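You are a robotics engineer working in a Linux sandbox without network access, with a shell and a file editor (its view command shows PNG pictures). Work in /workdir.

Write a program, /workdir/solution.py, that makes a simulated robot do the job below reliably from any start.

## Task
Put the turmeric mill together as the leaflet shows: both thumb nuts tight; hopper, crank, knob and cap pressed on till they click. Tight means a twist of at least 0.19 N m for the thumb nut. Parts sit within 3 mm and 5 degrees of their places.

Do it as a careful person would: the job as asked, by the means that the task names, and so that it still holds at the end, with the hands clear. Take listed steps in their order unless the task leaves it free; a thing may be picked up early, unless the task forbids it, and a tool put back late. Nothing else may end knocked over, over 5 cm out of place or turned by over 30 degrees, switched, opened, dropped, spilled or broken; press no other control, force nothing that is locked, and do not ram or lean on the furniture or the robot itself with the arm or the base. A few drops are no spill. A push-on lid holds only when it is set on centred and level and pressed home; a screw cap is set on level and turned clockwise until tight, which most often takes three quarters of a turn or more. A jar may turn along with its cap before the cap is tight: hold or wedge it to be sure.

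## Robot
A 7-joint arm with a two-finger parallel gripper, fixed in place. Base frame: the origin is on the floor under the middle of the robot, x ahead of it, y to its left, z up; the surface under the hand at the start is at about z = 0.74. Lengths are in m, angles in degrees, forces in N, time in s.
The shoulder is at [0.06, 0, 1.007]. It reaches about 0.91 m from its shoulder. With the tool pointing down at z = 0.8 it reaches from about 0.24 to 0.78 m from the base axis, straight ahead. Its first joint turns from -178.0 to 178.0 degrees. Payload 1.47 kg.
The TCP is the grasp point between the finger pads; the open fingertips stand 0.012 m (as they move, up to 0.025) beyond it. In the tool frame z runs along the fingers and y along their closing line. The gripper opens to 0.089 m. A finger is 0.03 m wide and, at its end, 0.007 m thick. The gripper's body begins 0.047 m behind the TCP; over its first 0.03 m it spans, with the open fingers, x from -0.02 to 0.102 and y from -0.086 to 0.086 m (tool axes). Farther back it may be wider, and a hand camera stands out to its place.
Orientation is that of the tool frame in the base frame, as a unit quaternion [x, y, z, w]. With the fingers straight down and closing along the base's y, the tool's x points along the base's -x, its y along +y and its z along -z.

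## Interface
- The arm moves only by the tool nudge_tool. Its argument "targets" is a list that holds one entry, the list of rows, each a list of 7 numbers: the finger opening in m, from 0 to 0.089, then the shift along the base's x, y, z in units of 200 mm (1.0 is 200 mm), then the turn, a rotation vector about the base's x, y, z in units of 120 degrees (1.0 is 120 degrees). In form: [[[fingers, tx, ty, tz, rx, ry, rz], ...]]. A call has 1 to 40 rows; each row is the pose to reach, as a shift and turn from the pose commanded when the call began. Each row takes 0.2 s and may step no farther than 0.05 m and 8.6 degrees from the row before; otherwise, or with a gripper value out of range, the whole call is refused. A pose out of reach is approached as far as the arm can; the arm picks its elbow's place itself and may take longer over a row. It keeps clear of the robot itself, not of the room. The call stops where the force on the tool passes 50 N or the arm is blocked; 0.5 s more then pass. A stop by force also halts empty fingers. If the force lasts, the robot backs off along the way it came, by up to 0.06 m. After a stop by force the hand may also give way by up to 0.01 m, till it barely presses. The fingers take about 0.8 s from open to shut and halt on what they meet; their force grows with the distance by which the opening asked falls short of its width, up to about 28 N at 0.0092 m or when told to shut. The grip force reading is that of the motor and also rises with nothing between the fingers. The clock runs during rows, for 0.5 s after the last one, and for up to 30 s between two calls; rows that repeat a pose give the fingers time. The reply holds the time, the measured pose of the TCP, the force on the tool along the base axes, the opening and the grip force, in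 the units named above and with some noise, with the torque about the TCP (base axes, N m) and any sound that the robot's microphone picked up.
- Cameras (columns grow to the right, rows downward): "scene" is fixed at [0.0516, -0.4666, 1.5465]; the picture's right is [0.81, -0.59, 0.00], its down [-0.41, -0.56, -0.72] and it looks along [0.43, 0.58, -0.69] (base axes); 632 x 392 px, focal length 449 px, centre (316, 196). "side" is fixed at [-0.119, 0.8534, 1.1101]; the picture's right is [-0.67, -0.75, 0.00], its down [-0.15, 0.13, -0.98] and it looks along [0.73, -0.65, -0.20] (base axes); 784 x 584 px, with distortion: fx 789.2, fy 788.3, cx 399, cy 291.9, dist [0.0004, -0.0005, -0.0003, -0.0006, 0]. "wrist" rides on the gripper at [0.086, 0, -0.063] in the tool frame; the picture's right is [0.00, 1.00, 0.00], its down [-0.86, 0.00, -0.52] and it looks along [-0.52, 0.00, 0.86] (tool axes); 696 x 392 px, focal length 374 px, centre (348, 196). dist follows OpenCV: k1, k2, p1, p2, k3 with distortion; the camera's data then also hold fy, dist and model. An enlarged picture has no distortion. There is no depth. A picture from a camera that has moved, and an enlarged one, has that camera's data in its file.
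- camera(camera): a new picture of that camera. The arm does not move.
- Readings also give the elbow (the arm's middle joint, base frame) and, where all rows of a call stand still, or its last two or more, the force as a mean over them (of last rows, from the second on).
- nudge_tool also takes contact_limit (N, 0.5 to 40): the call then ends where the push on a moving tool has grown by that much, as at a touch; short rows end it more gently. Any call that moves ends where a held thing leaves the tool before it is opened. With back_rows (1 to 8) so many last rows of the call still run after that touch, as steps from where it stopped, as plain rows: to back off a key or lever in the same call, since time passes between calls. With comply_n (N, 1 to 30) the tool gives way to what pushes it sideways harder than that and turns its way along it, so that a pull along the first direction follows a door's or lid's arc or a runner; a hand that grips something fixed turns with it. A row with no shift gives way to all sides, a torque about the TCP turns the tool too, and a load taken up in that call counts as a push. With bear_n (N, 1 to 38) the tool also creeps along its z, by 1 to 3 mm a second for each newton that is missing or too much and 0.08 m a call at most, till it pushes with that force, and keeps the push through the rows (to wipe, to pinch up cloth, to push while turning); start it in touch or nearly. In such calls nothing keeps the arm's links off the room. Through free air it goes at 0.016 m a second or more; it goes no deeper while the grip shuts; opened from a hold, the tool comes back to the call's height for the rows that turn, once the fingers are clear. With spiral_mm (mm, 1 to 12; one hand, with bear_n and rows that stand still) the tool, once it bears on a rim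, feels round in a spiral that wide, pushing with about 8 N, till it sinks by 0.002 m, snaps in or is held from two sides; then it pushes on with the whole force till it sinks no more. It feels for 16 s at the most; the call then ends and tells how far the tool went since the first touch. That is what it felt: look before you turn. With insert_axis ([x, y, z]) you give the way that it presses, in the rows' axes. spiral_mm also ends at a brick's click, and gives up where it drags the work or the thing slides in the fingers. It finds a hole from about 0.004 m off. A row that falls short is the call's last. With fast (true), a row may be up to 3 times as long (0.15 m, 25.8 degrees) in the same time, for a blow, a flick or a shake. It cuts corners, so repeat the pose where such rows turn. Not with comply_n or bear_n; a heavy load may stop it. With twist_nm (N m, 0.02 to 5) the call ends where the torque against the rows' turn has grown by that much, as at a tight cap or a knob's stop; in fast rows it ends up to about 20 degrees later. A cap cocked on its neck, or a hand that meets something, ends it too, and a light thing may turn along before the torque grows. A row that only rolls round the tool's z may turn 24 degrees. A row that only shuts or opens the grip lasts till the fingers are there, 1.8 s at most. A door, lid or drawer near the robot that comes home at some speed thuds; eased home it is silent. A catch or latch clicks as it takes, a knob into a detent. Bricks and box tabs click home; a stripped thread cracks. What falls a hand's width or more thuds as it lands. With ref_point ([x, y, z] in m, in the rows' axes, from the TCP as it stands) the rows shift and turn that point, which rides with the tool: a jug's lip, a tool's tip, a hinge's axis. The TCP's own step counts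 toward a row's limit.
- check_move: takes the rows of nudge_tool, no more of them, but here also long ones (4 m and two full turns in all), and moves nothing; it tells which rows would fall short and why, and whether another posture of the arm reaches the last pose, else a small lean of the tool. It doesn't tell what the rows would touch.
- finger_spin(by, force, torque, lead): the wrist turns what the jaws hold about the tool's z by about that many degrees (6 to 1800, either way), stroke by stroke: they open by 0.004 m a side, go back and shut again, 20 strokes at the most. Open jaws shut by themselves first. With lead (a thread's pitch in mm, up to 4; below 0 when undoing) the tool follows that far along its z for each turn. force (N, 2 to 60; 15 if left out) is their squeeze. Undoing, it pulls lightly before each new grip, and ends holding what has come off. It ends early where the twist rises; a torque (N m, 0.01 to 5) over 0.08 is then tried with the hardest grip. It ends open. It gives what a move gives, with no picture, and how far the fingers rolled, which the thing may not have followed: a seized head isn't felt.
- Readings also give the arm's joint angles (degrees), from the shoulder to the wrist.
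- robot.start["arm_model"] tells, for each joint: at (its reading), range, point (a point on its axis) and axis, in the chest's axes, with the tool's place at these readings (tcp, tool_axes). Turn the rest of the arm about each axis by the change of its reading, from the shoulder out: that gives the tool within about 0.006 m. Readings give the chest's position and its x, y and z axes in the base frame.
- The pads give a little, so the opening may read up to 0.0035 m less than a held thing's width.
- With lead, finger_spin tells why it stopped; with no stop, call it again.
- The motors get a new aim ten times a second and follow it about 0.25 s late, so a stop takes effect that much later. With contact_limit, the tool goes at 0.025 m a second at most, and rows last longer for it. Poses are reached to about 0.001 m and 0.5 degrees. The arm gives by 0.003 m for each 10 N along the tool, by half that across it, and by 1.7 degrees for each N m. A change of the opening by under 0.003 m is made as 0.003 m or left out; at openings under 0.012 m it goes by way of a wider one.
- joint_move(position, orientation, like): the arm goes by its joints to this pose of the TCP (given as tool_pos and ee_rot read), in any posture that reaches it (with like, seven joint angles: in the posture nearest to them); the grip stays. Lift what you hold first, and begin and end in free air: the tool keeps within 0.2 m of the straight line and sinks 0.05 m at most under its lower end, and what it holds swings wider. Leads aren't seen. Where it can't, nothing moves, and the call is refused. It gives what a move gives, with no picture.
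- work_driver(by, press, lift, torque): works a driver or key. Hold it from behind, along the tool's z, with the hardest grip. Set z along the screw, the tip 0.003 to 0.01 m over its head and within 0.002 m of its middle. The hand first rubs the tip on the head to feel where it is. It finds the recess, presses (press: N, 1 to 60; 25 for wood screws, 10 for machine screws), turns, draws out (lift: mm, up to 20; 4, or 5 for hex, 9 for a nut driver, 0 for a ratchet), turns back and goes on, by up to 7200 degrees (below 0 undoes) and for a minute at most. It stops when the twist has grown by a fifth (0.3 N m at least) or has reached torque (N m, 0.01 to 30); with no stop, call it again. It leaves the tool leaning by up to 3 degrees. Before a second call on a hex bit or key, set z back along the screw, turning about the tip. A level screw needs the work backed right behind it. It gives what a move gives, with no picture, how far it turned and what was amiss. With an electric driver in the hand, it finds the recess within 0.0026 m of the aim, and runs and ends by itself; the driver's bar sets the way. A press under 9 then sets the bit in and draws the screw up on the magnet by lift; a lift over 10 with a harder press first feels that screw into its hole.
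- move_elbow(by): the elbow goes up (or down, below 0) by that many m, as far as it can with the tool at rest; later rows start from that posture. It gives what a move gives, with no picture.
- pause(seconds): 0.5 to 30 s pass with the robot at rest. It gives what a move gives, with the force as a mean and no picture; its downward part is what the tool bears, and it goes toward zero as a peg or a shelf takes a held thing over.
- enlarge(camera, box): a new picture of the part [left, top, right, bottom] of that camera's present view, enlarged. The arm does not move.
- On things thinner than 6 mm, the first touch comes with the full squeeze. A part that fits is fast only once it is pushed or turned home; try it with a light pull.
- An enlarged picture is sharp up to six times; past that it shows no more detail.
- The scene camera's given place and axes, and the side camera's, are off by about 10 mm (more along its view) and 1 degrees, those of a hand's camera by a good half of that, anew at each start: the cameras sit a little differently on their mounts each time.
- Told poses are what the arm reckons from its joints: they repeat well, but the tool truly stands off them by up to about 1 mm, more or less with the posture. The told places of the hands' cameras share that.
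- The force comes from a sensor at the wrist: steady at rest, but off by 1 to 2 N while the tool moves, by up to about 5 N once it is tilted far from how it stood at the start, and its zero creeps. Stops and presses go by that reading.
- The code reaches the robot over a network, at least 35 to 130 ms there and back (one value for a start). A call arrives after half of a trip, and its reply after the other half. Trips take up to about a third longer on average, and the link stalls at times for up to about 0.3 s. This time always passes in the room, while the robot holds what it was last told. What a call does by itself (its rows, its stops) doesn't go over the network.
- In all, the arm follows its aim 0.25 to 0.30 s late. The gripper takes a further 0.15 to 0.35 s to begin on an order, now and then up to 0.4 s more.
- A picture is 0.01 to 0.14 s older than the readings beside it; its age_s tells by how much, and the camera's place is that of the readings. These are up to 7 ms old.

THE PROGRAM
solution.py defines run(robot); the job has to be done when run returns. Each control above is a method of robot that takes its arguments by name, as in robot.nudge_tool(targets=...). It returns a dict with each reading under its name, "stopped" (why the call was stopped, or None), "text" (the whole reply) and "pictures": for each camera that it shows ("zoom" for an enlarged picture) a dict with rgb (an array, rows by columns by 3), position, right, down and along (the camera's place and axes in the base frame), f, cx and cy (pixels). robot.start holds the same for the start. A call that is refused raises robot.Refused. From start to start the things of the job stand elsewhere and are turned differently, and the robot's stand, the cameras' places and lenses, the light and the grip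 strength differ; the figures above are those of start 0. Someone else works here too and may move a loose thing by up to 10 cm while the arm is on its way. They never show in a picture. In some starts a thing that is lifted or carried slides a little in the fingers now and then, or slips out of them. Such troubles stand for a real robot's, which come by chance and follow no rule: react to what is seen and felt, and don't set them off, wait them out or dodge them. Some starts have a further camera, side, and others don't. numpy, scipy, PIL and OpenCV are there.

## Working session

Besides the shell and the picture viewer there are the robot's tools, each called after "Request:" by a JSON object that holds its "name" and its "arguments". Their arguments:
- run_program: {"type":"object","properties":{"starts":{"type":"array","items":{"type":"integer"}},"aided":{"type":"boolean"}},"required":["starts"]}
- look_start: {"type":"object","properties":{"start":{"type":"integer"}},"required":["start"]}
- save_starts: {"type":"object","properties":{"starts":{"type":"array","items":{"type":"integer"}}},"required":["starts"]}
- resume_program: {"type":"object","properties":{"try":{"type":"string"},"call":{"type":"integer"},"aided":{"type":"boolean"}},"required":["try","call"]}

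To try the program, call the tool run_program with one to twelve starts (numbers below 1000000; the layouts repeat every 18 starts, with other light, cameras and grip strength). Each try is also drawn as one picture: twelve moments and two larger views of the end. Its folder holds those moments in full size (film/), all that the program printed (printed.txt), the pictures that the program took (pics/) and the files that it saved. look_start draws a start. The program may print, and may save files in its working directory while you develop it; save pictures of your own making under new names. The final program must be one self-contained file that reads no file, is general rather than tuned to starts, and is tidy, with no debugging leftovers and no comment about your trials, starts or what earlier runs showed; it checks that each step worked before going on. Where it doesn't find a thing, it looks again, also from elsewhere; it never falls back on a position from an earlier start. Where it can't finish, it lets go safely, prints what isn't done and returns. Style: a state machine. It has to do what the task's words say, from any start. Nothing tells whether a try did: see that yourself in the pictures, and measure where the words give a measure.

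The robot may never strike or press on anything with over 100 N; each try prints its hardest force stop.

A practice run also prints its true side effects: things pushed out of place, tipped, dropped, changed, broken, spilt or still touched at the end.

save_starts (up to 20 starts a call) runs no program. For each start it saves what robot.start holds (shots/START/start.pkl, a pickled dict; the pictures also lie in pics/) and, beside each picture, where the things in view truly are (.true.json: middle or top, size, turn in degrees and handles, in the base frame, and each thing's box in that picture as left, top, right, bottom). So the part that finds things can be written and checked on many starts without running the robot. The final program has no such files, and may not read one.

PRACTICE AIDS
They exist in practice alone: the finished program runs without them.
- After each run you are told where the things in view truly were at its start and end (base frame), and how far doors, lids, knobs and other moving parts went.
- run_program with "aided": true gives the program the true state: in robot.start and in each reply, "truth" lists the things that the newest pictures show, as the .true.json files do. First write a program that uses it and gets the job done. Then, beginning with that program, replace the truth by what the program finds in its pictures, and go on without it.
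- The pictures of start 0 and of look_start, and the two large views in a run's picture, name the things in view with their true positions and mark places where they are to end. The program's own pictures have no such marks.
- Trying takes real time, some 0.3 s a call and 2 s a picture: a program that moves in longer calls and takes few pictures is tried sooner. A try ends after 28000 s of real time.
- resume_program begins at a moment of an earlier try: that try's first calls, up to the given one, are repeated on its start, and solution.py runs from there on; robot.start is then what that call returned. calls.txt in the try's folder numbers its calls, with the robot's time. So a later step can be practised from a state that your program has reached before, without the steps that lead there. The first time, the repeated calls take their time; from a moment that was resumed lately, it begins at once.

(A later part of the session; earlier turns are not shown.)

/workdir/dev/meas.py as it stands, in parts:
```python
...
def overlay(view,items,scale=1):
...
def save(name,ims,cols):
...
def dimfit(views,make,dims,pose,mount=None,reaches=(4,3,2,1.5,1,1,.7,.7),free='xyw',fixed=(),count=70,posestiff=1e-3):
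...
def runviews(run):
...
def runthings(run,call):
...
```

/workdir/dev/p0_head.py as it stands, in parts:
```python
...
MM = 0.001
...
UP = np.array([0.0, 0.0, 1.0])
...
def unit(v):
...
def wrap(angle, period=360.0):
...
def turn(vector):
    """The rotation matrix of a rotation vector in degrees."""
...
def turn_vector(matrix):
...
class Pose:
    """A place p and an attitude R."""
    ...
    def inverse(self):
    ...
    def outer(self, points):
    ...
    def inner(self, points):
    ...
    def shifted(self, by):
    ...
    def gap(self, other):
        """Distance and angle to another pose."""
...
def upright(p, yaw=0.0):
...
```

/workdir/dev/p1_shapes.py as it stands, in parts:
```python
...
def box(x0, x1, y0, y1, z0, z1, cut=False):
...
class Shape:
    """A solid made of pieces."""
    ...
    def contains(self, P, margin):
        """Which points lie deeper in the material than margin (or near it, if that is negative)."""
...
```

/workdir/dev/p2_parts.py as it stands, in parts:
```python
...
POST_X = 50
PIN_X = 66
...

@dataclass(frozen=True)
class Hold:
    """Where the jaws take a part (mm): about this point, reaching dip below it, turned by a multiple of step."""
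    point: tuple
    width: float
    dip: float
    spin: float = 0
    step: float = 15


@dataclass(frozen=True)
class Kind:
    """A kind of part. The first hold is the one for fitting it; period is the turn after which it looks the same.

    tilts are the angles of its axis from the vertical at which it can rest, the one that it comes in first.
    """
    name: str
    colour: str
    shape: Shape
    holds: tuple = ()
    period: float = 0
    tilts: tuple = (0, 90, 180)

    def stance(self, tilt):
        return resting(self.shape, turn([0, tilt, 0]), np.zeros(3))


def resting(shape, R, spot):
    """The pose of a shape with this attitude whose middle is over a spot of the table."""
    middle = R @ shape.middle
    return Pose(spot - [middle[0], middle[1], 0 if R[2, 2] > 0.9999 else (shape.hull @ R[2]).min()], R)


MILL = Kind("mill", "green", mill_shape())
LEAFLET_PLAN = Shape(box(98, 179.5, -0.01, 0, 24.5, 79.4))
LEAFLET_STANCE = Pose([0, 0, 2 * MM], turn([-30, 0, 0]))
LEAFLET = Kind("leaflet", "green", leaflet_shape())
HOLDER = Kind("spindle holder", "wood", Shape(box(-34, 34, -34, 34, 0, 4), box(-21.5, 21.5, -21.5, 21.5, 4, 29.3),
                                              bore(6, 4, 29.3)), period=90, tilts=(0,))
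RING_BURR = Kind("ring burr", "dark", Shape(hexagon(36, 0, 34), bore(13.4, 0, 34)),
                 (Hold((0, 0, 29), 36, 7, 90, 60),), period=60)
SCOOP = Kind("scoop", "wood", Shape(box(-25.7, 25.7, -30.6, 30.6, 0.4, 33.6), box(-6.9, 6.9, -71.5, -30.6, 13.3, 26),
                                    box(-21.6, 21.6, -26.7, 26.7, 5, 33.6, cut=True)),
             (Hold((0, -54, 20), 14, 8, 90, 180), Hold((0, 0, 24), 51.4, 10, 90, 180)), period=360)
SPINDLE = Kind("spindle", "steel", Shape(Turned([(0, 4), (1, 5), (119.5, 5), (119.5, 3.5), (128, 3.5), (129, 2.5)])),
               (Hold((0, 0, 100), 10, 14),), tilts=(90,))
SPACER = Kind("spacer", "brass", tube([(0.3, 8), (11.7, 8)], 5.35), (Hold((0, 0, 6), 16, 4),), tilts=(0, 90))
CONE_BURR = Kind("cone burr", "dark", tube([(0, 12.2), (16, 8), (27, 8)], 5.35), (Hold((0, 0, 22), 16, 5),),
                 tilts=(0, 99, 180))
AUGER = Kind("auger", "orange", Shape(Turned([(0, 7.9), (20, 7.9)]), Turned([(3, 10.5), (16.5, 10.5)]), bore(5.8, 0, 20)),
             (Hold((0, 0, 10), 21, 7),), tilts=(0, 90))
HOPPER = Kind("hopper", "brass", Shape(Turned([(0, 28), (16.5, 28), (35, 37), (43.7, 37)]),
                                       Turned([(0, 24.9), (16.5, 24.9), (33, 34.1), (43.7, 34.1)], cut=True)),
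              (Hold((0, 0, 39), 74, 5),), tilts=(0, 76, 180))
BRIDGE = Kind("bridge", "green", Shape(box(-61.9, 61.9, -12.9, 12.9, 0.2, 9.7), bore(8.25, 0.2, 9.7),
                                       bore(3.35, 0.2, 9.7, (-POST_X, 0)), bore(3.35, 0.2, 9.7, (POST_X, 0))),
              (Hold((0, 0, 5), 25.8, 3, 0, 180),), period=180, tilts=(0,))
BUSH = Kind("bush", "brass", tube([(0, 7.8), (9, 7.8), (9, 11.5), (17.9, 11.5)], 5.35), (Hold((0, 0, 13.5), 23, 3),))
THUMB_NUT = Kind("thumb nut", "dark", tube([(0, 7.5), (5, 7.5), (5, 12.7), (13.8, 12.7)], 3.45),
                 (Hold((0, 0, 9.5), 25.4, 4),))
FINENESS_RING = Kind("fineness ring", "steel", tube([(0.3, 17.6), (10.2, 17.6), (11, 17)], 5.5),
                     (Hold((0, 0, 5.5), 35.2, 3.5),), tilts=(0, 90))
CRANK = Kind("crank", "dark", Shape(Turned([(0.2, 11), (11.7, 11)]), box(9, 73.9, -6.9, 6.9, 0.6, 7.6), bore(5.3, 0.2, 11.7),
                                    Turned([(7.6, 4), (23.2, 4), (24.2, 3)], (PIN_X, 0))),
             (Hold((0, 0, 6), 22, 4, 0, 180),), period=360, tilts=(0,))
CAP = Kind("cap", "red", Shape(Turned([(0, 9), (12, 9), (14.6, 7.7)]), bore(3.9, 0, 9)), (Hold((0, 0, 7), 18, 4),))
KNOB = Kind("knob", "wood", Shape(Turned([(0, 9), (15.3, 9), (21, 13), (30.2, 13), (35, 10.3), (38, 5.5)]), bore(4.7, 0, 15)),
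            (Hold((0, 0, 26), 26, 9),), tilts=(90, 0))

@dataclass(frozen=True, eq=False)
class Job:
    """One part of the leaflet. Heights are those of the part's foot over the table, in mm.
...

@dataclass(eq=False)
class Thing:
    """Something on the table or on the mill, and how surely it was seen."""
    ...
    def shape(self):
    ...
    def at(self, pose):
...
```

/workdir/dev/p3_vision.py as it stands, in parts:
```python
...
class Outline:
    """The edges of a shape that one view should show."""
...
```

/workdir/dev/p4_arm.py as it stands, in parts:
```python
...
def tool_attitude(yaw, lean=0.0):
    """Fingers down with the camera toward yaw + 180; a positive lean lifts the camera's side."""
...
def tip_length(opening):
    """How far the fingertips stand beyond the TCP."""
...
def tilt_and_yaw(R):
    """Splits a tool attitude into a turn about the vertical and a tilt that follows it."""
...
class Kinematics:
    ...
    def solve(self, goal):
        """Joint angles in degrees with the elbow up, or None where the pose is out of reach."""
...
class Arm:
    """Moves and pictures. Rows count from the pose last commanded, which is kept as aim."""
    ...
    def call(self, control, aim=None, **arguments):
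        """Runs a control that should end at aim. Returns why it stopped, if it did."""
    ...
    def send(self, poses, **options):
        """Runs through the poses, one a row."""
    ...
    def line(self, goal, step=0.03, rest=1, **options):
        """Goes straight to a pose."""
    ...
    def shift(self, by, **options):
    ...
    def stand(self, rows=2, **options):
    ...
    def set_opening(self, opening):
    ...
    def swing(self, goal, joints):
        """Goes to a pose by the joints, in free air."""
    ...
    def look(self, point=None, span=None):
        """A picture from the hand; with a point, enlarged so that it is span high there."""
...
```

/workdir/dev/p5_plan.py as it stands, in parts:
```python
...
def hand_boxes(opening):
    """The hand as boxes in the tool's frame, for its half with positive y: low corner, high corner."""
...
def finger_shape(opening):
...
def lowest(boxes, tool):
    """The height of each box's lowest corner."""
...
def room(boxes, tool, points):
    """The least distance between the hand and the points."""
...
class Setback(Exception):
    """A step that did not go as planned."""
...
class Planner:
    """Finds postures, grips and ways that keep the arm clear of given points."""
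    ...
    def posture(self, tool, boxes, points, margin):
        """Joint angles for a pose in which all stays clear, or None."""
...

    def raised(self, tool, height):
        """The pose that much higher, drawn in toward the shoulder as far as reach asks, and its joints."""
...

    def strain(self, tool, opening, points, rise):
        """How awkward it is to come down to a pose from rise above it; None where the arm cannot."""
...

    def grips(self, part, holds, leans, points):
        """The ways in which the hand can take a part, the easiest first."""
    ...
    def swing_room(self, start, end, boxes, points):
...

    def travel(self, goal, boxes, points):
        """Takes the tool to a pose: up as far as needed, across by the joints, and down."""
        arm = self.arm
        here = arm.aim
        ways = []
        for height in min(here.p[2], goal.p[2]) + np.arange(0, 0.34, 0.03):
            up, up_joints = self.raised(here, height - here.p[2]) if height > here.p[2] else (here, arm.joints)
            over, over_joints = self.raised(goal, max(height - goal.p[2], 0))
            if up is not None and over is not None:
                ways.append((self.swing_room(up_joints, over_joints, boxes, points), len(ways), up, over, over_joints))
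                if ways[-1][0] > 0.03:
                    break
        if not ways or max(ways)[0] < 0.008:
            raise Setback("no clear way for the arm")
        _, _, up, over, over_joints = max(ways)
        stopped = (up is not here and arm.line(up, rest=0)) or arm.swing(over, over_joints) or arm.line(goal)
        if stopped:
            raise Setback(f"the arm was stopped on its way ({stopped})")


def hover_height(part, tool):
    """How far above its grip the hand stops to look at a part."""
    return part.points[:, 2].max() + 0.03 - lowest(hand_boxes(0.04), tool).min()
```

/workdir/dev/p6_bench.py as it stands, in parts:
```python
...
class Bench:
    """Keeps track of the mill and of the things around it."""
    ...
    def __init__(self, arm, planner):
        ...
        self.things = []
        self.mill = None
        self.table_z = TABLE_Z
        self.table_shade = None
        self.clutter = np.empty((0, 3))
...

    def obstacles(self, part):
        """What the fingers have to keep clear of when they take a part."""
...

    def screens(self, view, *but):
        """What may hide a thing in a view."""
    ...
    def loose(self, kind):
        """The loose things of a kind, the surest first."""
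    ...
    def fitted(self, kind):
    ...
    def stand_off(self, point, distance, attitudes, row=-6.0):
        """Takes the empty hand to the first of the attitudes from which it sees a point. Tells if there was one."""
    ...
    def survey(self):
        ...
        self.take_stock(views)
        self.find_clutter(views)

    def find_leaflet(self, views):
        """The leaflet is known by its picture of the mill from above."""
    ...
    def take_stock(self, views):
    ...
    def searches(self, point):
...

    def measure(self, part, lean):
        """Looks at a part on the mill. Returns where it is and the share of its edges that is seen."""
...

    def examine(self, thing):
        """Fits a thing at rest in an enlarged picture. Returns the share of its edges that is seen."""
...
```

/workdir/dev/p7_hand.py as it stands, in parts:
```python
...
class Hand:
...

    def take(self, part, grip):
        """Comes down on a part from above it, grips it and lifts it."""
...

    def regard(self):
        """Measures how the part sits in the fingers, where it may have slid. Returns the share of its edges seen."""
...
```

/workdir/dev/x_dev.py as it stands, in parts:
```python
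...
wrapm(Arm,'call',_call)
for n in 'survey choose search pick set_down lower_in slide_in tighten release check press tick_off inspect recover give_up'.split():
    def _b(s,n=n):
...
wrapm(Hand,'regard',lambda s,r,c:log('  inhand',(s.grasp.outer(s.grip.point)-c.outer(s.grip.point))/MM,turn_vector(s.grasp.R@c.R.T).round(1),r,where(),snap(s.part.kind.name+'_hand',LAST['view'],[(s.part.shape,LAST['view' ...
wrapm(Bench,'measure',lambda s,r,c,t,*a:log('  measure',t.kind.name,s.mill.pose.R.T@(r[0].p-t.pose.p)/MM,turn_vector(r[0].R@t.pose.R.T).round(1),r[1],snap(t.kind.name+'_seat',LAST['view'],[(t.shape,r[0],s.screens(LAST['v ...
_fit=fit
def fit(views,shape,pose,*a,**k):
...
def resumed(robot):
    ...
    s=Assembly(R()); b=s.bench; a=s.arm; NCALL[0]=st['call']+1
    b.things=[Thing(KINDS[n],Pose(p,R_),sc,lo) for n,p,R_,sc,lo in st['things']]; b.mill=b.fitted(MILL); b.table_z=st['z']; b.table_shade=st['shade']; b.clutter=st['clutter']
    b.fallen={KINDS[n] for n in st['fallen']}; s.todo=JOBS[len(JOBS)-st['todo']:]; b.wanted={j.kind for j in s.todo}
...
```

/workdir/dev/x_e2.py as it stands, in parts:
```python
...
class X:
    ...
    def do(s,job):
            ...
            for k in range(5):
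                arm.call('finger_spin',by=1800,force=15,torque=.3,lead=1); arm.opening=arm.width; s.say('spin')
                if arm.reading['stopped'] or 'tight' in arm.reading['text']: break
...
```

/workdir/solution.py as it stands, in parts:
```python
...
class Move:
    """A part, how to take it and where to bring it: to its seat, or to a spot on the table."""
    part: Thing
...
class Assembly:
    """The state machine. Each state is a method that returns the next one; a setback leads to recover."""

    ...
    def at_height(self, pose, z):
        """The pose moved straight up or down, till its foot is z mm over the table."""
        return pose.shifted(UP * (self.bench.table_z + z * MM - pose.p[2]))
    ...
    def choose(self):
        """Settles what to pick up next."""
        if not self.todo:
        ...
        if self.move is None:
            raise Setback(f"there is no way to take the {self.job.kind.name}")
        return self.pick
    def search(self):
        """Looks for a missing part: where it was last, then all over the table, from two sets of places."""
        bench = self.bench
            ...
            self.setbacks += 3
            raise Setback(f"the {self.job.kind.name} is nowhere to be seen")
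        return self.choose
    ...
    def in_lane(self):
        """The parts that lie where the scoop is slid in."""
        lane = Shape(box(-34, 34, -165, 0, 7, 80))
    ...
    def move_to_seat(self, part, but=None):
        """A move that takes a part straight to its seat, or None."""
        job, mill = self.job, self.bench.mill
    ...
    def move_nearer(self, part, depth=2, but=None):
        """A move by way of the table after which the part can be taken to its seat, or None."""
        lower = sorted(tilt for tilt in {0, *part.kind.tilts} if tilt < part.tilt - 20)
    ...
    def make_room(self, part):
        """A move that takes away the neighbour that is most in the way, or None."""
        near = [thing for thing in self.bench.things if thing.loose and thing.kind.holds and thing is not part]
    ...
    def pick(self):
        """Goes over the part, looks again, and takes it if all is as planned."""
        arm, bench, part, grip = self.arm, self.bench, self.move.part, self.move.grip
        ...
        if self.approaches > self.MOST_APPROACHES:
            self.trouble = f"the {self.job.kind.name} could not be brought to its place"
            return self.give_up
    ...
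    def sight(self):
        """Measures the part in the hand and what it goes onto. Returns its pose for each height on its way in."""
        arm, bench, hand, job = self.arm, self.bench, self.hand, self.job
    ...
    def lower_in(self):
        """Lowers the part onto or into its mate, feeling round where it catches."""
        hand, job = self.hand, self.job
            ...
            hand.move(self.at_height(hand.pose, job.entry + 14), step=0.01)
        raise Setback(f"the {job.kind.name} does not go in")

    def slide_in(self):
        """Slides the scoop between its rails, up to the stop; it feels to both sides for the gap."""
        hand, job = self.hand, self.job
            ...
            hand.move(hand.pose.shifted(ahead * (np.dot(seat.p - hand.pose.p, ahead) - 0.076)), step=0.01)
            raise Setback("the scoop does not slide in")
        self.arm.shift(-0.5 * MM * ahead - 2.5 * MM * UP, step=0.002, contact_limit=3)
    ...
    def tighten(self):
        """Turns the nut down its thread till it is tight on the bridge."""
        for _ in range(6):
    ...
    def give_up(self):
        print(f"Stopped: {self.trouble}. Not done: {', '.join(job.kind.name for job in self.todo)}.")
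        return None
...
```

View /workdir/pics/m1.png

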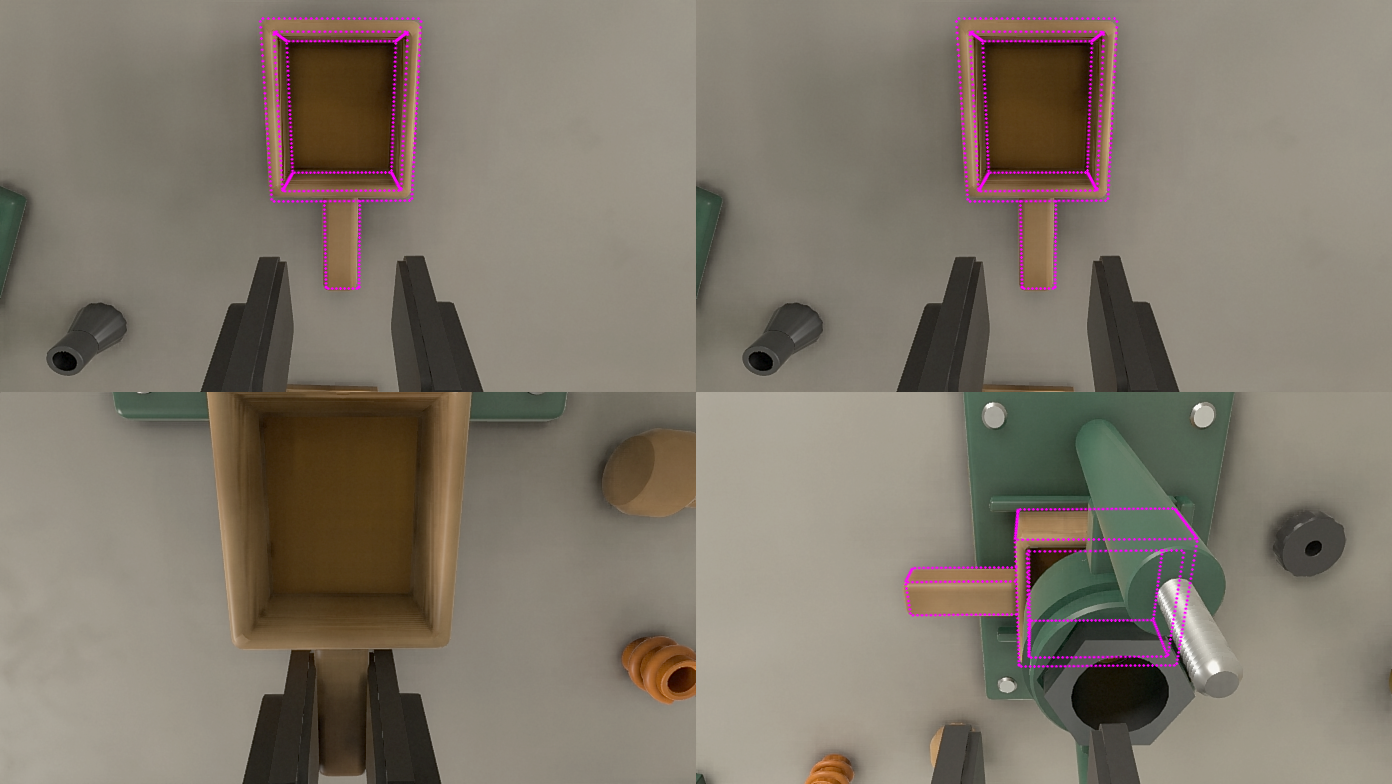

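```bash
cd /workdir && cat > /tmp/a.py <<'E'
exec(open('/workdir/dev/meas.py').read())
V=runviews(17)
T,st=runthings(17,82); sc=[t for t in T if t.kind is SCOOP][0]
T2,_=runthings(17,106); sc2=[t for t in T2 if t.kind is SCOOP][0]
def make(a,b,h,w,L,h0,h1,ia,ib,fz):
    return Shape(box(-a,a,-b,b,0.4,h),box(-w,w,-L,-b,h0,h1),box(-ia,ia,-ib,ib,fz,h,cut=True))
d=dict(a=25.7,b=30.6,h=33.6,w=6.9,L=71.5,h0=13.3,h1=26,ia=21,ib=26,fz=3)
views=[V[c] for c in (4,7,16,19,22,25,28,31,34,37,82) if Outline(V[c],sc.shape,sc.pose,[(finger_shape(V[c].opening),V[c].tool)]).share>.9]; print(len(views))
p=dimfit(views,make,d,sc.pose,reaches=(2,1.5,1,1,.7,.7),fixed=('h0',))
sh=make(**d)
for v in views: print(round(fit([v],sh,p,(1,1,0,0,0,1))[1],2),round(fit([v],SCOOP.shape,p,(1,1,0,0,0,1))[1],2),end=' | ')
ims=[overlay(V[82],[(sh,p)],2)[:700,400:1000],overlay(V[82],[],2)[:700,400:1000]]
save('m1',ims,2)
E
python3 /tmp/a.py
```

```text
6
rms px 0.44 pose [0.4727 0.3033 0.7406] 116.05 {'a': 25.81, 'b': 30.22, 'h': 33.13, 'w': 6.85, 'L': 71.86, 'h0': 13.3, 'h1': 26.86, 'ia': 21.02, 'ib': 26.31, 'fz': 2.61}
0.62 0.64 | 0.64 0.56 | 0.62 0.58 | 0.57 0.54 | 0.66 0.63 | 0.68 0.51 | 
```

View /workdir/pics/m1.png

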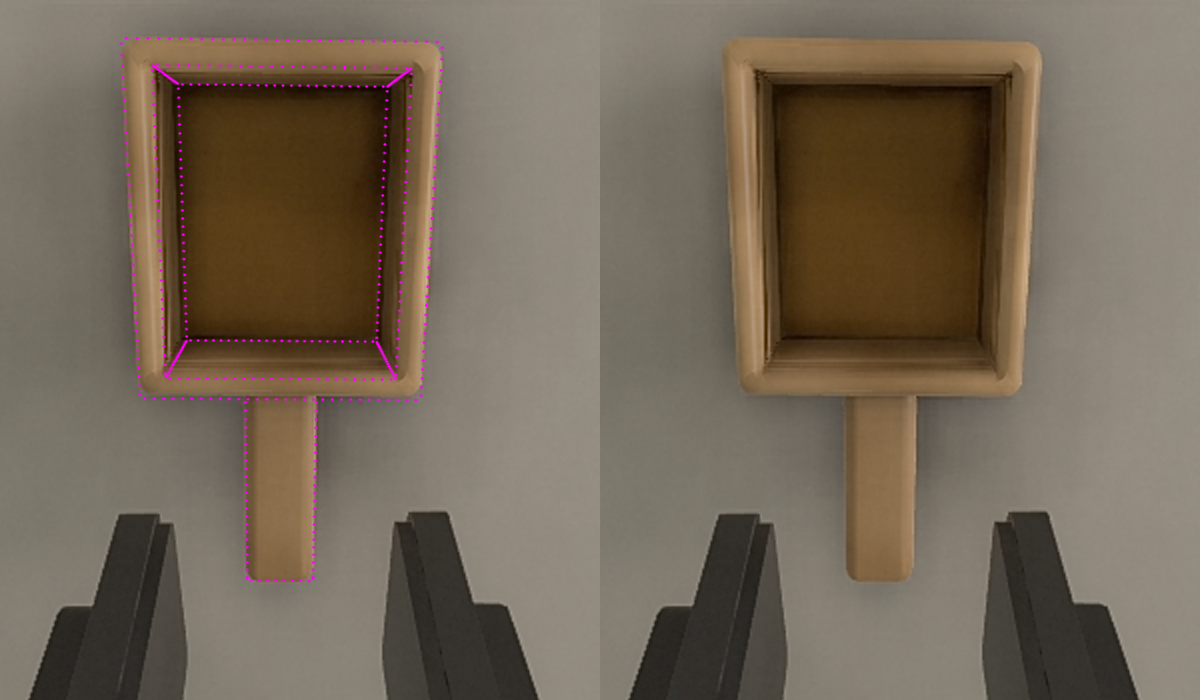

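```bash
cd /workdir && python3 - <<'E'
import re
def sub(f,a,b,n=1):
    s=open(f).read(); assert s.count(a)>=1,(f,a); open(f,'w').write(s.replace(a,b) if n==0 else s.replace(a,b,n))
f='dev/p2_parts.py'
sub(f,'''box(-25.7, 25.7, -30.6, 30.6, 0.4, 33.6), box(-6.9, 6.9, -71.5, -30.6, 13.3, 26),
                                    box(-21.6, 21.6, -26.7, 26.7, 5, 33.6, cut=True)),''','''box(-25.8, 25.8, -30.2, 30.2, 0.4, 33.1), box(-6.9, 6.9, -71.9, -30.2, 13.3, 26.8),
                                    box(-21, 21, -26.3, 26.3, 2.6, 33.1, cut=True)),''')
s=open(f).read()
a=s.index('@dataclass(frozen=True, eq=False)\nclass Job'); b=s.index('@dataclass(eq=False)\nclass Thing')
s=s[:a]+'''@dataclass(frozen=True)
class Press:
    """Where the fingertips press a part home (mm): this high over its foot, and this far to the front of its axis."""
    top: float
    opening: float = 0
    front: float = 0
    lean: float = 0


@dataclass(frozen=True, eq=False)
class Job:
    """One part of the leaflet. Heights are those of the part's foot over the table, in mm.

    The part meets its mate at entry and is let go at release. yaws are the hand's, in the mill's axes.
    """
    kind: Kind
    seat: tuple
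    entry: float
    release: float
    mate: Kind = None
    yaws: tuple = (0, 180)
    leans: tuple = (0, 10, 20)
    press: Press = None


JOBS = [
    Job(RING_BURR, (0, 0, 62), 88, 67, yaws=(30, 150, 210, 330)),
    Job(SCOOP, (0, 0.8, 10), 10, 10, yaws=(270,), leans=(15, 25)),
    Job(SPINDLE, (0, 0, 56), 96, 56, leans=(0, 10, 20, 30, 40)),
    Job(SPACER, (0, 0, 68), 185, 120, SPINDLE),
    Job(CONE_BURR, (0, 0, 80), 185, 105, SPINDLE),
    Job(AUGER, (0, 0, 107), 185, 119, SPINDLE),
    Job(HOPPER, (0, 0, 80), 185, 88, press=Press(44.5, front=37, lean=25)),
    Job(BRIDGE, (0, 0, 134), 185, 134),
    Job(BUSH, (0, 0, 135), 185, 135, SPINDLE),
    Job(THUMB_NUT, (-POST_X, 0, 144), 158, 149, leans=(0,)),
    Job(THUMB_NUT, (POST_X, 0, 144), 158, 149, leans=(0,)),
    Job(FINENESS_RING, (0, 0, 153), 185, 153, SPINDLE),
    Job(CRANK, (0, 0, 164), 185, 165, SPINDLE, yaws=(180, 0), press=Press(12, opening=12)),
    Job(CAP, (0, 0, 176), 185, 177, SPINDLE, press=Press(15)),
    Job(KNOB, (PIN_X, 0, 172), 188, 173, CRANK, yaws=(0, 180, 270), press=Press(38)),
]


'''+s[b:]
open(f,'w').write(s)

f='dev/p5_plan.py'
s=open(f).read()
a=s.index('    def raised(self'); b=s.index('    def strain(')
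s=s[:a]+'''    def ascent(self, tool, height):
        """Poses from this one up to a height, drawn in toward the shoulder as far as reach asks; or None."""
        inward = unit((self.kinematics.shoulder - tool.p) * [1, 1, 0])
        poses, drawn = [tool], 0.0
        for rise in np.linspace(0, height - tool.p[2], 1 + max(0, math.ceil((height - tool.p[2]) / 0.03)))[1:]:
            while self.kinematics.solve(tool.shifted(rise * UP + drawn * inward)) is None:
                drawn += 0.01
                if drawn > rise / 2:
                    return None
            poses.append(tool.shifted(rise * UP + drawn * inward))
        return poses

'''+s[b:]
a=s.index('    def travel(self'); b=s.index('def hover_height')
s=s[:a]+'''    def travel(self, goal, boxes, points):
        """Takes the tool to a pose: up as far as needed, across by the joints, and down."""
        arm = self.arm
        ways = []
        for height in min(arm.aim.p[2], goal.p[2]) + np.arange(0, 0.34, 0.03):
            up, down = self.ascent(arm.aim, height), self.ascent(goal, height)
            if up and down:
                start, end = self.kinematics.solve(up[-1]) if up[1:] else arm.joints, self.kinematics.solve(down[-1])
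                if end is not None:
                    gaps = [room(boxes, pose, points) for leg in (up, down) for pose in leg
                            if np.linalg.norm((pose.p - leg[0].p)[:2]) > 0]
                    ways.append((min([self.swing_room(start, end, boxes, points), *gaps]), len(ways), up, down, end))
                    if ways[-1][0] > 0.03:
                        break
        if not ways or max(ways)[0] < 0.008:
            raise Setback("no clear way for the arm")
        _, _, up, down, end = max(ways)
        stopped = (up[1:] and arm.send(up[1:])) or arm.swing(down[-1], end) or arm.send([*down[::-1], goal])
        if stopped:
            raise Setback(f"the arm was stopped on its way ({stopped})")


'''+s[b:]
open(f,'w').write(s)

f='dev/p6_bench.py'
s=open(f).read()
a=s.index('    def obstacles('); b=s.index('    def screens(')
s=s[:a]+s[b:]
a=s.index('    def measure('); b=s.index('    def examine(')
s=s[:a]+'''    def measure(self, part, side):
        """Looks at a part on the mill, from the near side, the far side or the front. Returns fits, the best first."""
        yaws = sorted((self.mill.pose.yaw + yaw for yaw in (0, 180)),
                      key=lambda yaw: abs(wrap(yaw - tilt_and_yaw(self.arm.aim.R)[1])))
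        lean = 15 if part.kind in (SPACER, CONE_BURR) else 0
        attitudes = [(yaw, lean) for yaw in (yaws, yaws[::-1], [self.mill.pose.yaw - 90, *yaws])[side]]
        if not any(self.stand_off(part.middle, distance, attitudes) for distance in (0.2, 0.26, 0.33)):
            raise Setback(f"the {part.kind.name} cannot be looked at")
        view = self.arm.look(part.middle, 1.2 * part.shape.size + 0.03)
        screens = self.screens(view, part)
        slack = (3, 3, 0.5, 0, 0, 2) if part.kind is SCOOP else (0.3, 0.3, 2, 0.5, 0.5, 3 * part.turns)
        fits = [fit([view], part.shape, part.pose.shifted(rise * MM * UP), slack, screens=screens, pivot=np.zeros(3))
                for rise in (0, 4, 8)]
        return sorted(fits, key=lambda result: 20 * result[0].gap(part.pose)[0] - result[1])

'''+s[b:]
open(f,'w').write(s)
E
cat > dev/p8_job.py <<'E'


# ---------------------------------------------------------------- the job

@dataclass
class Move:
    """A part, how to take it and where to bring it: to its seat, or to a spot on the table."""
    part: Thing
    grip: Grip
    goal: Pose
    to_seat: bool


class Assembly:
    """The state machine. Each state is a method that returns the next one; a setback leads to recover."""

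    MOST_SETBACKS = 8
    MOST_APPROACHES = 16
    TIGHT = 0.3
    HARDEST_PRESS = 42

    def __init__(self, robot):
        self.robot = robot
        self.arm = Arm(robot)
        self.planner = Planner(self.arm)
        self.bench = Bench(self.arm, self.planner)
        self.hand = Hand(self.arm, self.planner, self.bench)
        self.todo = list(JOBS)
        self.move = None
        self.missed = None
        self.trouble = None
        self.tight = False
        self.setbacks = self.approaches = 0

    def run(self):
        state = self.survey
        while state:
            try:
                state = state()
            except (Setback, self.robot.Refused) as trouble:
                self.trouble = str(trouble)
                self.setbacks += 1
                state = self.recover if self.setbacks <= self.MOST_SETBACKS else self.give_up

    @property
    def job(self):
        return self.todo[0]

    @property
    def clicked(self):
        return "snap" in self.arm.sounds or "click" in self.arm.sounds

    def at_height(self, pose, z):
        """The pose moved straight up or down, till its foot is z mm over the table."""
        return pose.shifted(UP * (self.bench.table_z + z * MM - pose.p[2]))

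    def height(self, pose):
        return (pose.p[2] - self.bench.table_z) / MM

    def needed(self, kind):
        return sum(job.kind is kind for job in self.todo)

    # ------------------------------------------------------------ finding a part

    def survey(self):
        self.bench.survey()
        return self.choose

    def choose(self):
        """Settles what to pick up next."""
        if not self.todo:
            return self.inspect
        self.move = None
        parts = self.bench.loose(self.job.kind)
        if not parts:
            return self.search
        blockers = self.in_lane() if self.job.kind is SCOOP else []
        if blockers:
            self.move = self.move_aside(blockers[0])
        else:
            self.move = self.move_to_seat(parts[0]) or self.move_nearer(parts[0]) or self.make_room(parts[0])
        if self.move is None:
            raise Setback(f"there is no way to take the {self.job.kind.name}")
        return self.pick

    def search(self):
        """Looks for a missing part: where it was last, then all over the table, from two sets of places."""
        bench = self.bench
        kind, point = self.missed or (self.job.kind, None)
        self.missed = None
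        for views in bench.searches(point):
            bench.take_stock(views)
            if sum(thing.score > 0.38 for thing in bench.loose(kind)) >= self.needed(kind):
                return self.choose
            bench.fallen.add(kind)
        if not bench.loose(self.job.kind):
            self.setbacks += 3
            raise Setback(f"the {self.job.kind.name} is nowhere to be seen")
        return self.choose

    # ------------------------------------------------------------ planning a move

    def in_lane(self):
        """The parts that lie where the scoop is slid in."""
        lane = Shape(box(-34, 34, -165, 0, 7, 80))
        return [thing for thing in self.bench.things if thing.loose and thing.kind.holds and thing.kind is not SCOOP
                and lane.contains(self.bench.mill.pose.inner(thing.points), 0).any()]

    def move_to_seat(self, part, but=None):
        """A move that takes a part straight to its seat, or None."""
        job, mill, points = self.job, self.bench.mill, self.bench.points(but or part)
        if part.tilt > 20:
            return None
        for grip in self.planner.grips(part, job.kind.holds[:1], job.leans, points):
            moves = []
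            for yaw in job.yaws:
                if job.kind.period and abs(wrap(yaw - grip.spin, job.kind.period)) > 1:
                    continue
                seat = mill.pose @ upright(np.array(job.seat) * MM, yaw - grip.spin)
                tool = self.at_height(seat, job.release) @ grip.tool
                joints = self.planner.posture(tool, hand_boxes(grip.width + 8 * MM), points, -1 * MM)
                above = self.arm.kinematics.solve(self.at_height(seat, job.entry + 30) @ grip.tool)
                if joints is not None and above is not None:
                    moves.append((abs(joints[6]) + 5 * len(moves), len(moves), Move(part, grip, seat, True)))
            if moves:
                return min(moves)[2]
        return None

    def set_downs(self, part, tilts, grips=None):
        """Yields moves that put a part on a free spot of the table, tilted by one of these angles (None: as it is)."""
        spots, points = self.bench.free_spots(part), self.bench.points(part)
        leans = range(-35, 60, 5) if part.tilt > 20 else range(0, 51, 10)
        for tilt, grip in itertools.product(tilts, grips or self.planner.grips(part, part.kind.holds, leans, points)):
            axis = tool_attitude(0, grip.lean) @ grip.tool.R[2]
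            now = math.degrees(math.atan2(axis[0], axis[2]))
            leans = {grip.lean} if tilt is None else {grip.lean + wrap(side * tilt - now) for side in (-1, 1)}
            for lean, spot, yaw in itertools.product(leans, spots, (-180, -140, -220, -100, -260, -60, -300)):
                if -50 < lean < 60 and (tilt is None or abs(axis[1]) < 0.3):
                    goal = resting(part.shape, tool_attitude(yaw, lean) @ grip.tool.R.T, spot)
                    strain = self.planner.strain(goal @ grip.tool, grip.opening, points, 0.06)
                    if strain is not None and strain < 3:
                        yield Move(part, grip, goal, False)

    def move_aside(self, part):
        return next(self.set_downs(part, [None]), None)

    def move_nearer(self, part, depth=2, but=None):
        """A move by way of the table after which the part can be taken to its seat, or None."""
        but = but or part
        lower = sorted(tilt for tilt in {0, *part.kind.tilts} if tilt < part.tilt - 20)
        for tilt in (*lower, None):
            for move in itertools.islice(self.set_downs(part, [tilt]), 14):
                after = part.at(move.goal)
                if self.move_to_seat(after, but) or (depth and after.tilt > 20 and self.move_nearer(after, depth - 1, but)):
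                    return move
        return None

    def make_room(self, part):
        """A move that takes away the neighbour that is most in the way, or None."""
        near = [thing for thing in self.bench.things if thing.loose and thing.kind.holds and thing is not part]
        for thing in sorted(near, key=lambda thing: np.linalg.norm(thing.middle - part.middle))[:3]:
            move = self.move_aside(thing)
            if move:
                return move
        return None

    # ------------------------------------------------------------ moving a part

    def pick(self):
        """Goes over the part, looks again, and takes it if all is as planned."""
        arm, bench, part, grip = self.arm, self.bench, self.move.part, self.move.grip
        self.approaches += 1
        if self.approaches > self.MOST_APPROACHES:
            self.trouble = f"the {self.job.kind.name} could not be brought to its place"
            return self.give_up
        planned = part.pose @ grip.tool
        rise = hover_height(part, planned)
        arm.set_opening(grip.opening)
        self.planner.travel(planned.shifted(rise * UP), hand_boxes(arm.opening), bench.points())
        bench.take_stock([arm.look()])
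        if part in bench.things and bench.examine(part) < 0.4:
            bench.things.remove(part)
        if part not in bench.things:
            self.missed = part.kind, part.middle
            return self.search
        if self.planner.strain(part.pose @ grip.tool, grip.opening, bench.points(part), rise) is None:
            return self.choose
        self.hand.take(part, grip)
        arm.sounds = ""
        if not self.move.to_seat:
            return self.set_down
        return self.slide_in if part.kind is SCOOP else self.lower_in

    def set_down(self):
        """Puts the part in the hand on the table."""
        hand, goal = self.hand, self.move.goal
        hand.carry(goal.shifted(0.015 * UP))
        hand.regard()
        hand.move(goal.shifted(-1.5 * MM * UP), step=0.005, contact_limit=2)
        part = hand.part
        hand.let_go(0.02 + np.ptp(part.at(goal).points[:, 2]))
        part.pose = goal
        return self.choose

    def sight(self):
        """Measures the part in the hand and what it goes onto. Returns its pose for each height on its way in."""
        arm, bench, hand, job = self.arm, self.bench, self.hand, self.job
        hand.regard()
        view = arm.look()
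        load = [(hand.part.shape, hand.pose)]
        mill, support = fit([view], MILL.shape, bench.mill.pose, (1, 1, 0.5, 0, 0, 0.2), (2, 1.2, 0.7),
                            bench.screens(view, bench.mill) + load)
        error = mill @ bench.mill.pose.inverse() if support > 0.4 else Pose()
        seat = error @ self.move.goal
        if job.mate:
            mate = bench.fitted(job.mate)
            top = np.array([PIN_X, 0, 24.2] if job.mate is CRANK else [0, 0, 129]) * MM
            view = arm.look(mate.pose.outer(top) - 0.01 * UP, 0.06)
            sway = 0 if job.mate is CRANK or self.needed(BUSH) == 0 else 2
            pose, support = fit([view], mate.shape, error @ mate.pose, (0.3, 0.3, 0.5, sway, sway, 3 * mate.turns),
                                (6, 4, 3, 2, 1.2, 0.7, 0.5) if sway or mate.turns else (1, 0.7, 0.5),
                                bench.screens(view, mate) + load, pivot=5 * MM * UP)
            if support > 0.45:
                tip = pose.outer(top)
                R = turn(np.degrees(np.cross(UP, pose.axis))) @ seat.R
                return lambda z: Pose(tip + pose.axis * (mill.p[2] + z * MM - tip[2]), R)
        return lambda z: seat.shifted((z - job.seat[2]) * MM * UP)

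    def lower_in(self):
        """Lowers the part onto or into its mate, feeling round where it catches."""
        hand, job = self.hand, self.job
        hand.carry(self.at_height(self.move.goal, job.entry + 14))
        for _ in range(3):
            way = self.sight()
            hand.move(way(job.entry + 3))
            for feel in (True, True, False):
                stopped = hand.move(way(job.release), step=0.005, contact_limit=6)
                if not stopped or self.height(hand.pose) < job.release + 2.5:
                    hand.regard()
                    if self.height(hand.pose) < job.release + 2.5:
                        return self.tighten if job.kind is THUMB_NUT else self.release
                    break
                if feel:
                    self.arm.stand(3, bear_n=9, spiral_mm=2.5, insert_axis=[0, 0, -1])
                    hand.check()
                    aside = (hand.pose.p - way(self.height(hand.pose)).p) * [1, 1, 0]
                    way = lambda z, way=way, aside=aside: way(z).shifted(aside)
            hand.move(self.at_height(hand.pose, job.entry + 14), step=0.01)
        raise Setback(f"the {job.kind.name} does not go in")

    def slide_in(self):
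        """Slides the scoop between its rails, up to the stop; it feels to both sides for the gap."""
        hand, job = self.hand, self.job
        ahead, right = self.bench.mill.pose.R[:, 1], self.bench.mill.pose.R[:, 0]
        hand.carry(self.move.goal.shifted(-0.076 * ahead + 0.012 * UP))
        seat = self.sight()(job.seat[2] + 2)
        for aside in (0, 1, -1, 2, -2, 3, -3, 4, -4):
            hand.move(seat.shifted(-0.075 * ahead + 0.8 * MM * aside * right), step=0.005)
            hand.move(seat.shifted(-0.06 * ahead + 0.8 * MM * aside * right), step=0.003, contact_limit=3)
            if np.dot(seat.p - hand.pose.p, ahead) < 0.065:
                hand.move(seat.shifted(2 * MM * ahead + 0.8 * MM * aside * right), step=0.005, contact_limit=6)
                break
        if np.dot(seat.p - hand.pose.p, ahead) > 2 * MM:
            raise Setback("the scoop does not slide in")
        self.arm.shift(-0.5 * MM * ahead - 2.5 * MM * UP, step=0.002, contact_limit=3)
        return self.release

    def tighten(self):
        """Turns the nut down its thread till it is tight on the bridge."""
        for _ in range(6):
            stopped = self.arm.call("finger_spin", by=1800, force=15, torque=self.TIGHT, lead=1)
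            self.arm.opening = self.arm.width
            if stopped:
                break
        self.tight = "twist" in (stopped or "")
        return self.release

    def release(self):
        hand, job, part = self.hand, self.job, self.hand.part
        tips = lowest(hand_boxes(self.arm.width), self.arm.pose).min()
        hand.let_go(max(self.bench.table_z + (job.entry + 12) * MM - tips, 0.03))
        part.pose, part.loose = self.move.goal, False
        return self.check

    # ------------------------------------------------------------ checking and pressing

    def check(self):
        """Looks whether the part sits in its place, from other sides too where that is not plain."""
        job, part = self.job, self.move.part
        unpressed = job.press is not None and not self.clicked
        sightings = []
        for side in range(3):
            pose, support = self.bench.measure(part, side)[0]
            if support > 0.4:
                sightings.append((support, side, pose))
                if self.seated(pose, 5 if unpressed else 2.5):
                    if job.kind is THUMB_NUT and not self.tight:
                        break
                    return self.press if unpressed else self.tick_off
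        if not sightings:
            self.bench.things.remove(part)
            self.bench.fallen.add(part.kind)
            self.missed, self.move = (part.kind, part.middle), None
            raise Setback(f"the {job.kind.name} is not on the mill")
        part.pose = max(sightings)[2]
        self.setbacks += 1
        self.trouble = f"the {job.kind.name} does not sit right"
        return self.take_again if self.setbacks <= self.MOST_SETBACKS else self.give_up

    def seated(self, pose, spare):
        """Whether a pose is the seat's, or at most spare mm above it."""
        offset = self.move.goal.inner(pose.p) / MM
        return math.hypot(*offset[:2]) < 2.3 and -3 < offset[2] < spare and pose.gap(self.move.goal)[1] < 3

    def take_again(self):
        """Takes hold of the part where it sits on the mill."""
        arm, job, part, grip = self.arm, self.job, self.move.part, self.move.grip
        tool = part.pose @ grip.tool
        rise = hover_height(part, tool) if job.kind is SCOOP else (job.entry + 30 - self.height(part.pose)) * MM
        arm.set_opening(grip.width + 8 * MM)
        self.planner.travel(tool.shifted(rise * UP), hand_boxes(arm.opening), self.bench.points())
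        self.hand.grasp_at(part, grip)
        if job.kind is THUMB_NUT:
            return self.tighten
        self.withdraw()
        return self.slide_in if part.kind is SCOOP else self.lower_in

    def withdraw(self):
        """Draws the part in the hand out of the mill, the way it went in."""
        hand, job, seat = self.hand, self.job, self.move.goal
        offset = self.bench.mill.pose.R.T @ (hand.pose.p - seat.p)
        if job.kind is SCOOP:
            if offset[1] > -0.07 and abs(offset[0]) < 0.01 and offset[2] < 0.02:
                hand.move(hand.pose.shifted(MM * UP - (0.076 + offset[1]) * seat.R[:, 1]), step=0.01)
        elif np.linalg.norm(offset[:2]) < 0.02 and self.height(hand.pose) < job.entry + 10:
            hand.move(self.at_height(hand.pose, job.entry + 14), step=0.005, contact_limit=15)

    def press(self):
        """Presses the part home with the fingertips, ever harder till it clicks."""
        arm, part, press, mill = self.arm, self.move.part, self.job.press, self.bench.mill.pose
        top = part.pose.p + press.top * MM * UP - press.front * MM * mill.R[:, 1]
        if press.lean:
            # Leaning fingers push the near rim toward the axis as well, so that the part does not tip.
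            R, way = tool_attitude(mill.yaw - 90, press.lean), -UP
        else:
            # A loaded arm gives outward as well as upward, which this slant makes up for.
            yaw = min((mill.yaw, mill.yaw + 180), key=lambda yaw: abs(wrap(yaw - tilt_and_yaw(arm.aim.R)[1])))
            R, way = tool_attitude(yaw), 0.37 * unit((arm.kinematics.shoulder - top) * [1, 1, 0]) - UP
        arm.set_opening(press.opening * MM)
        tool = Pose(top - tip_length(arm.opening) * R[:, 2], R)
        self.planner.travel(tool.shifted(0.025 * UP), hand_boxes(arm.opening), self.bench.points())
        arm.line(tool.shifted(-MM * UP), step=0.004, contact_limit=3)
        touch = arm.aim
        for depth in range(6, 43, 3):
            stopped = arm.line(touch.shifted(depth * MM * way), step=0.002)
            if stopped or self.clicked or np.linalg.norm(arm.force) > self.HARDEST_PRESS:
                break
        arm.line(touch, step=0.006, rest=0)
        arm.line(tool.shifted(0.03 * UP))
        if not self.clicked:
            raise Setback(f"the {part.kind.name} did not click")
        return self.check

    def tick_off(self):
        kind = self.todo.pop(0).kind
        self.setbacks = self.approaches = 0
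        self.tight = False
        if not self.needed(kind):
            self.bench.wanted.discard(kind)
        return self.choose

    def inspect(self):
        for thing in self.bench.things:
            if thing.kind in (CRANK, SCOOP) and not thing.loose:
                self.bench.measure(thing, 0)
        return None

    # ------------------------------------------------------------ when something goes wrong

    def recover(self):
        """Finds the state from which the job goes on."""
        arm, hand, bench, move = self.arm, self.hand, self.bench, self.move
        if not bench.surveyed:
            return self.survey
        if hand.holds:
            return self.put_back
        lost, hand.part = hand.part, None
        if lost:
            last = arm.pose @ hand.grasp
            arm.set_opening(move.grip.width + 8 * MM)
            if move.to_seat and np.linalg.norm((last.p - move.goal.p)[:2]) < (0.06 if lost.kind is SCOOP else 0.01):
                lost.pose, lost.loose = move.goal, False
                bench.things.append(lost)
            else:
                bench.fallen.add(lost.kind)
                self.missed = lost.kind, last.p
        arm.shift(0.03 * UP)
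        if move and not move.part.loose:
            return self.check
        return self.search if self.missed else self.choose

    def put_back(self):
        """Takes the part in the hand to a free spot of the table."""
        if self.move.to_seat:
            self.withdraw()
        move = next(self.set_downs(self.move.part, [None], [self.move.grip]), None)
        if move is None:
            raise Setback(f"there is no room to put the {self.move.part.kind.name} down")
        self.move = move
        return self.set_down

    def give_up(self):
        """Puts down what the hand holds, draws it clear and tells what is left."""
        try:
            if self.hand.holds:
                self.put_back()
                self.set_down()
            self.arm.shift(0.05 * UP)
        except (Setback, self.robot.Refused) as trouble:
            print(f"The hand could not be cleared: {trouble}.")
        print(f"Stopped: {self.trouble}. Not done: {', '.join(job.kind.name for job in self.todo)}.")
        return None


def run(robot):
    Assembly(robot).run()
E
python3 - <<'E'
def sub(f,a,b,n=1):
    s=open(f).read(); assert s.count(a)>=1,(f,a); open(f,'w').write(s.replace(a,b) if n==0 else s.replace(a,b,n))
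f='/workdir/dev/p7_hand.py'
s=open(f).read()
a=s.index('    def take(self'); b=s.index('    def regard(')
s=s[:a]+'''    def grasp_at(self, part, grip):
        """Comes down on a part from above it and grips it."""
        arm, tool = self.arm, part.pose @ grip.tool
        opening = arm.opening
        arm.line(tool.shifted(UP * (arm.aim.p[2] - tool.p[2] - 0.018)), rest=0)
        arm.line(tool, step=0.01, contact_limit=5)
        if arm.pose.gap(tool)[0] > 2.5 * MM:
            raise Setback(f"the fingers met something beside the {part.kind.name}")
        arm.set_opening(grip.width - 12 * MM)
        if abs(arm.width - grip.width) > 3.5 * MM:
            arm.set_opening(opening)
            raise Setback(f"what the fingers met is not as wide as the {part.kind.name}")
        self.part, self.grip, self.grasp = part, grip, grip.tool.inverse()
        self.bench.things.remove(part)
        part.loose = True

    def take(self, part, grip):
        """Grips a part and lifts it."""
        self.grasp_at(part, grip)
        self.arm.shift(0.04 * UP, step=0.015)
        self.check()

'''+s[b:]
open(f,'w').write(s)
f='/workdir/dev/p6_bench.py'
sub(f,"        self.mill = None\n","        self.mill = None\n        self.surveyed = False\n")
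sub(f,"        self.find_clutter(views)\n","        self.find_clutter(views)\n        self.surveyed = True\n")
f='/workdir/dev/x_dev.py'
sub(f,"tick_off inspect recover give_up","tick_off inspect recover give_up take_again put_back")
sub(f,"b.mill=b.fitted(MILL);","b.mill=b.fitted(MILL); b.surveyed=True;")
s=open(f).read()
a=s.index("wrapm(Bench,'measure'"); b=s.index('_fit=fit')
s=s[:a]+"""wrapm(Bench,'measure',lambda s,r,c,t,side:log('  measure',t.kind.name,side,s.mill.pose.R.T@(r[0][0].p-t.pose.p)/MM,turn_vector(r[0][0].R@t.pose.R.T).round(1),[(round(float(p.p[2]-t.pose.p[2])/MM,1),round(x,2)) for p,x in r],snap(t.kind.name+'_seat',LAST['view'],[(t.shape,r[0][0],s.screens(LAST['view'],t))])))
"""+s[b:]
open(f,'w').write(s)
E
python3 dev/build.py dev/x_dev.py && python3 -c "import solution"
```

```text
(no output)
```

Request:
{"name": "run_program", "arguments": {"starts": [0]}}

```text
start 0: the program ran to its end; ended at 167 s after 111 calls; force stops 0; side effects: none; picture: runs/022_start0/film.png
truly, at the start (base frame, m): catch scoop middle [0.491, 0.313, 0.757], turned 116.0 degrees; six-sided ring burr middle [0.75, 0.221, 0.757], turned 54.0 degrees; mill spindle middle [0.64, 0.37, 0.808], turned -66.0 degrees; brass spacer middle [0.593, 0.512, 0.746], turned -42.0 degrees; cone burr middle [0.622, 0.242, 0.753], turned 93.0 degrees; feed auger middle [0.483, 0.004, 0.75], turned 173.0 degrees; bearing bridge middle [0.388, -0.062, 0.745], turned 84.0 degrees; flanged bush middle [0.431, -0.23, 0.749], turned 44.0 degrees; fineness ring middle [0.58, -0.215, 0.745], turned 170.0 degrees; brass hopper middle [0.799, 0.068, 0.762], turned 54.0 degrees; thumb nut middle [0.707, 0.135, 0.747], turned -96.0 degrees; thumb nut middle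 [0.569, -0.069, 0.747], turned 69.0 degrees; mill crank middle [0.496, 0.154, 0.752], turned -82.0 degrees; crank knob middle [0.553, 0.019, 0.753], turned -95.0 degrees; red spindle cap middle [0.714, -0.131, 0.747], turned 6.0 degrees
truly, at the end (base frame, m): catch scoop middle [0.601, 0.259, 0.766], turned 55.0 degrees; six-sided ring burr middle [0.618, 0.125, 0.819], turned 89.0 degrees; mill spindle middle [0.64, 0.37, 0.808], turned -66.0 degrees; brass spacer middle [0.593, 0.512, 0.746], turned -42.0 degrees; cone burr middle [0.624, 0.24, 0.753], turned 91.0 degrees; feed auger middle [0.483, 0.004, 0.75], turned 173.0 degrees; bearing bridge middle [0.388, -0.062, 0.745], turned 84.0 degrees; flanged bush middle [0.431, -0.23, 0.749], turned 44.0 degrees; fineness ring middle [0.58, -0.215, 0.745], turned 170.0 degrees; brass hopper middle [0.799, 0.068, 0.762], turned 54.0 degrees; thumb nut middle [0.707, 0.135, 0.747], turned -96.0 degrees; thumb nut middle [0.569, -0.069, 0.747], turned 69.0 degrees; mill crank middle [0.329, 0.268, 0.752], turned -180.0 degrees; crank knob middle [0.553, 0.019, 0.753], turned -95.0 degrees; red spindle cap middle [0.714, -0.131, 0.747], turned 6.0 degrees; spindle holder middle [0.64, 0.37, 0.755], turned -66.0 degrees
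! 157 scoop the arm was stopped on its way (the held thing left the tool; the comm
py", line 948, in closings
    return [(holds[0], (along, along + 180))] + [(ends, (along - 90, along + 90))] * (ends.width < 70)
                                                ~~~~~~~~~~~~~~~~~~~~~~~~~~~~~~~~~~~^~~~~~~~~~~~~~~~~~~
TypeError: can't multiply sequence by non-int of type 'numpy.bool'
```

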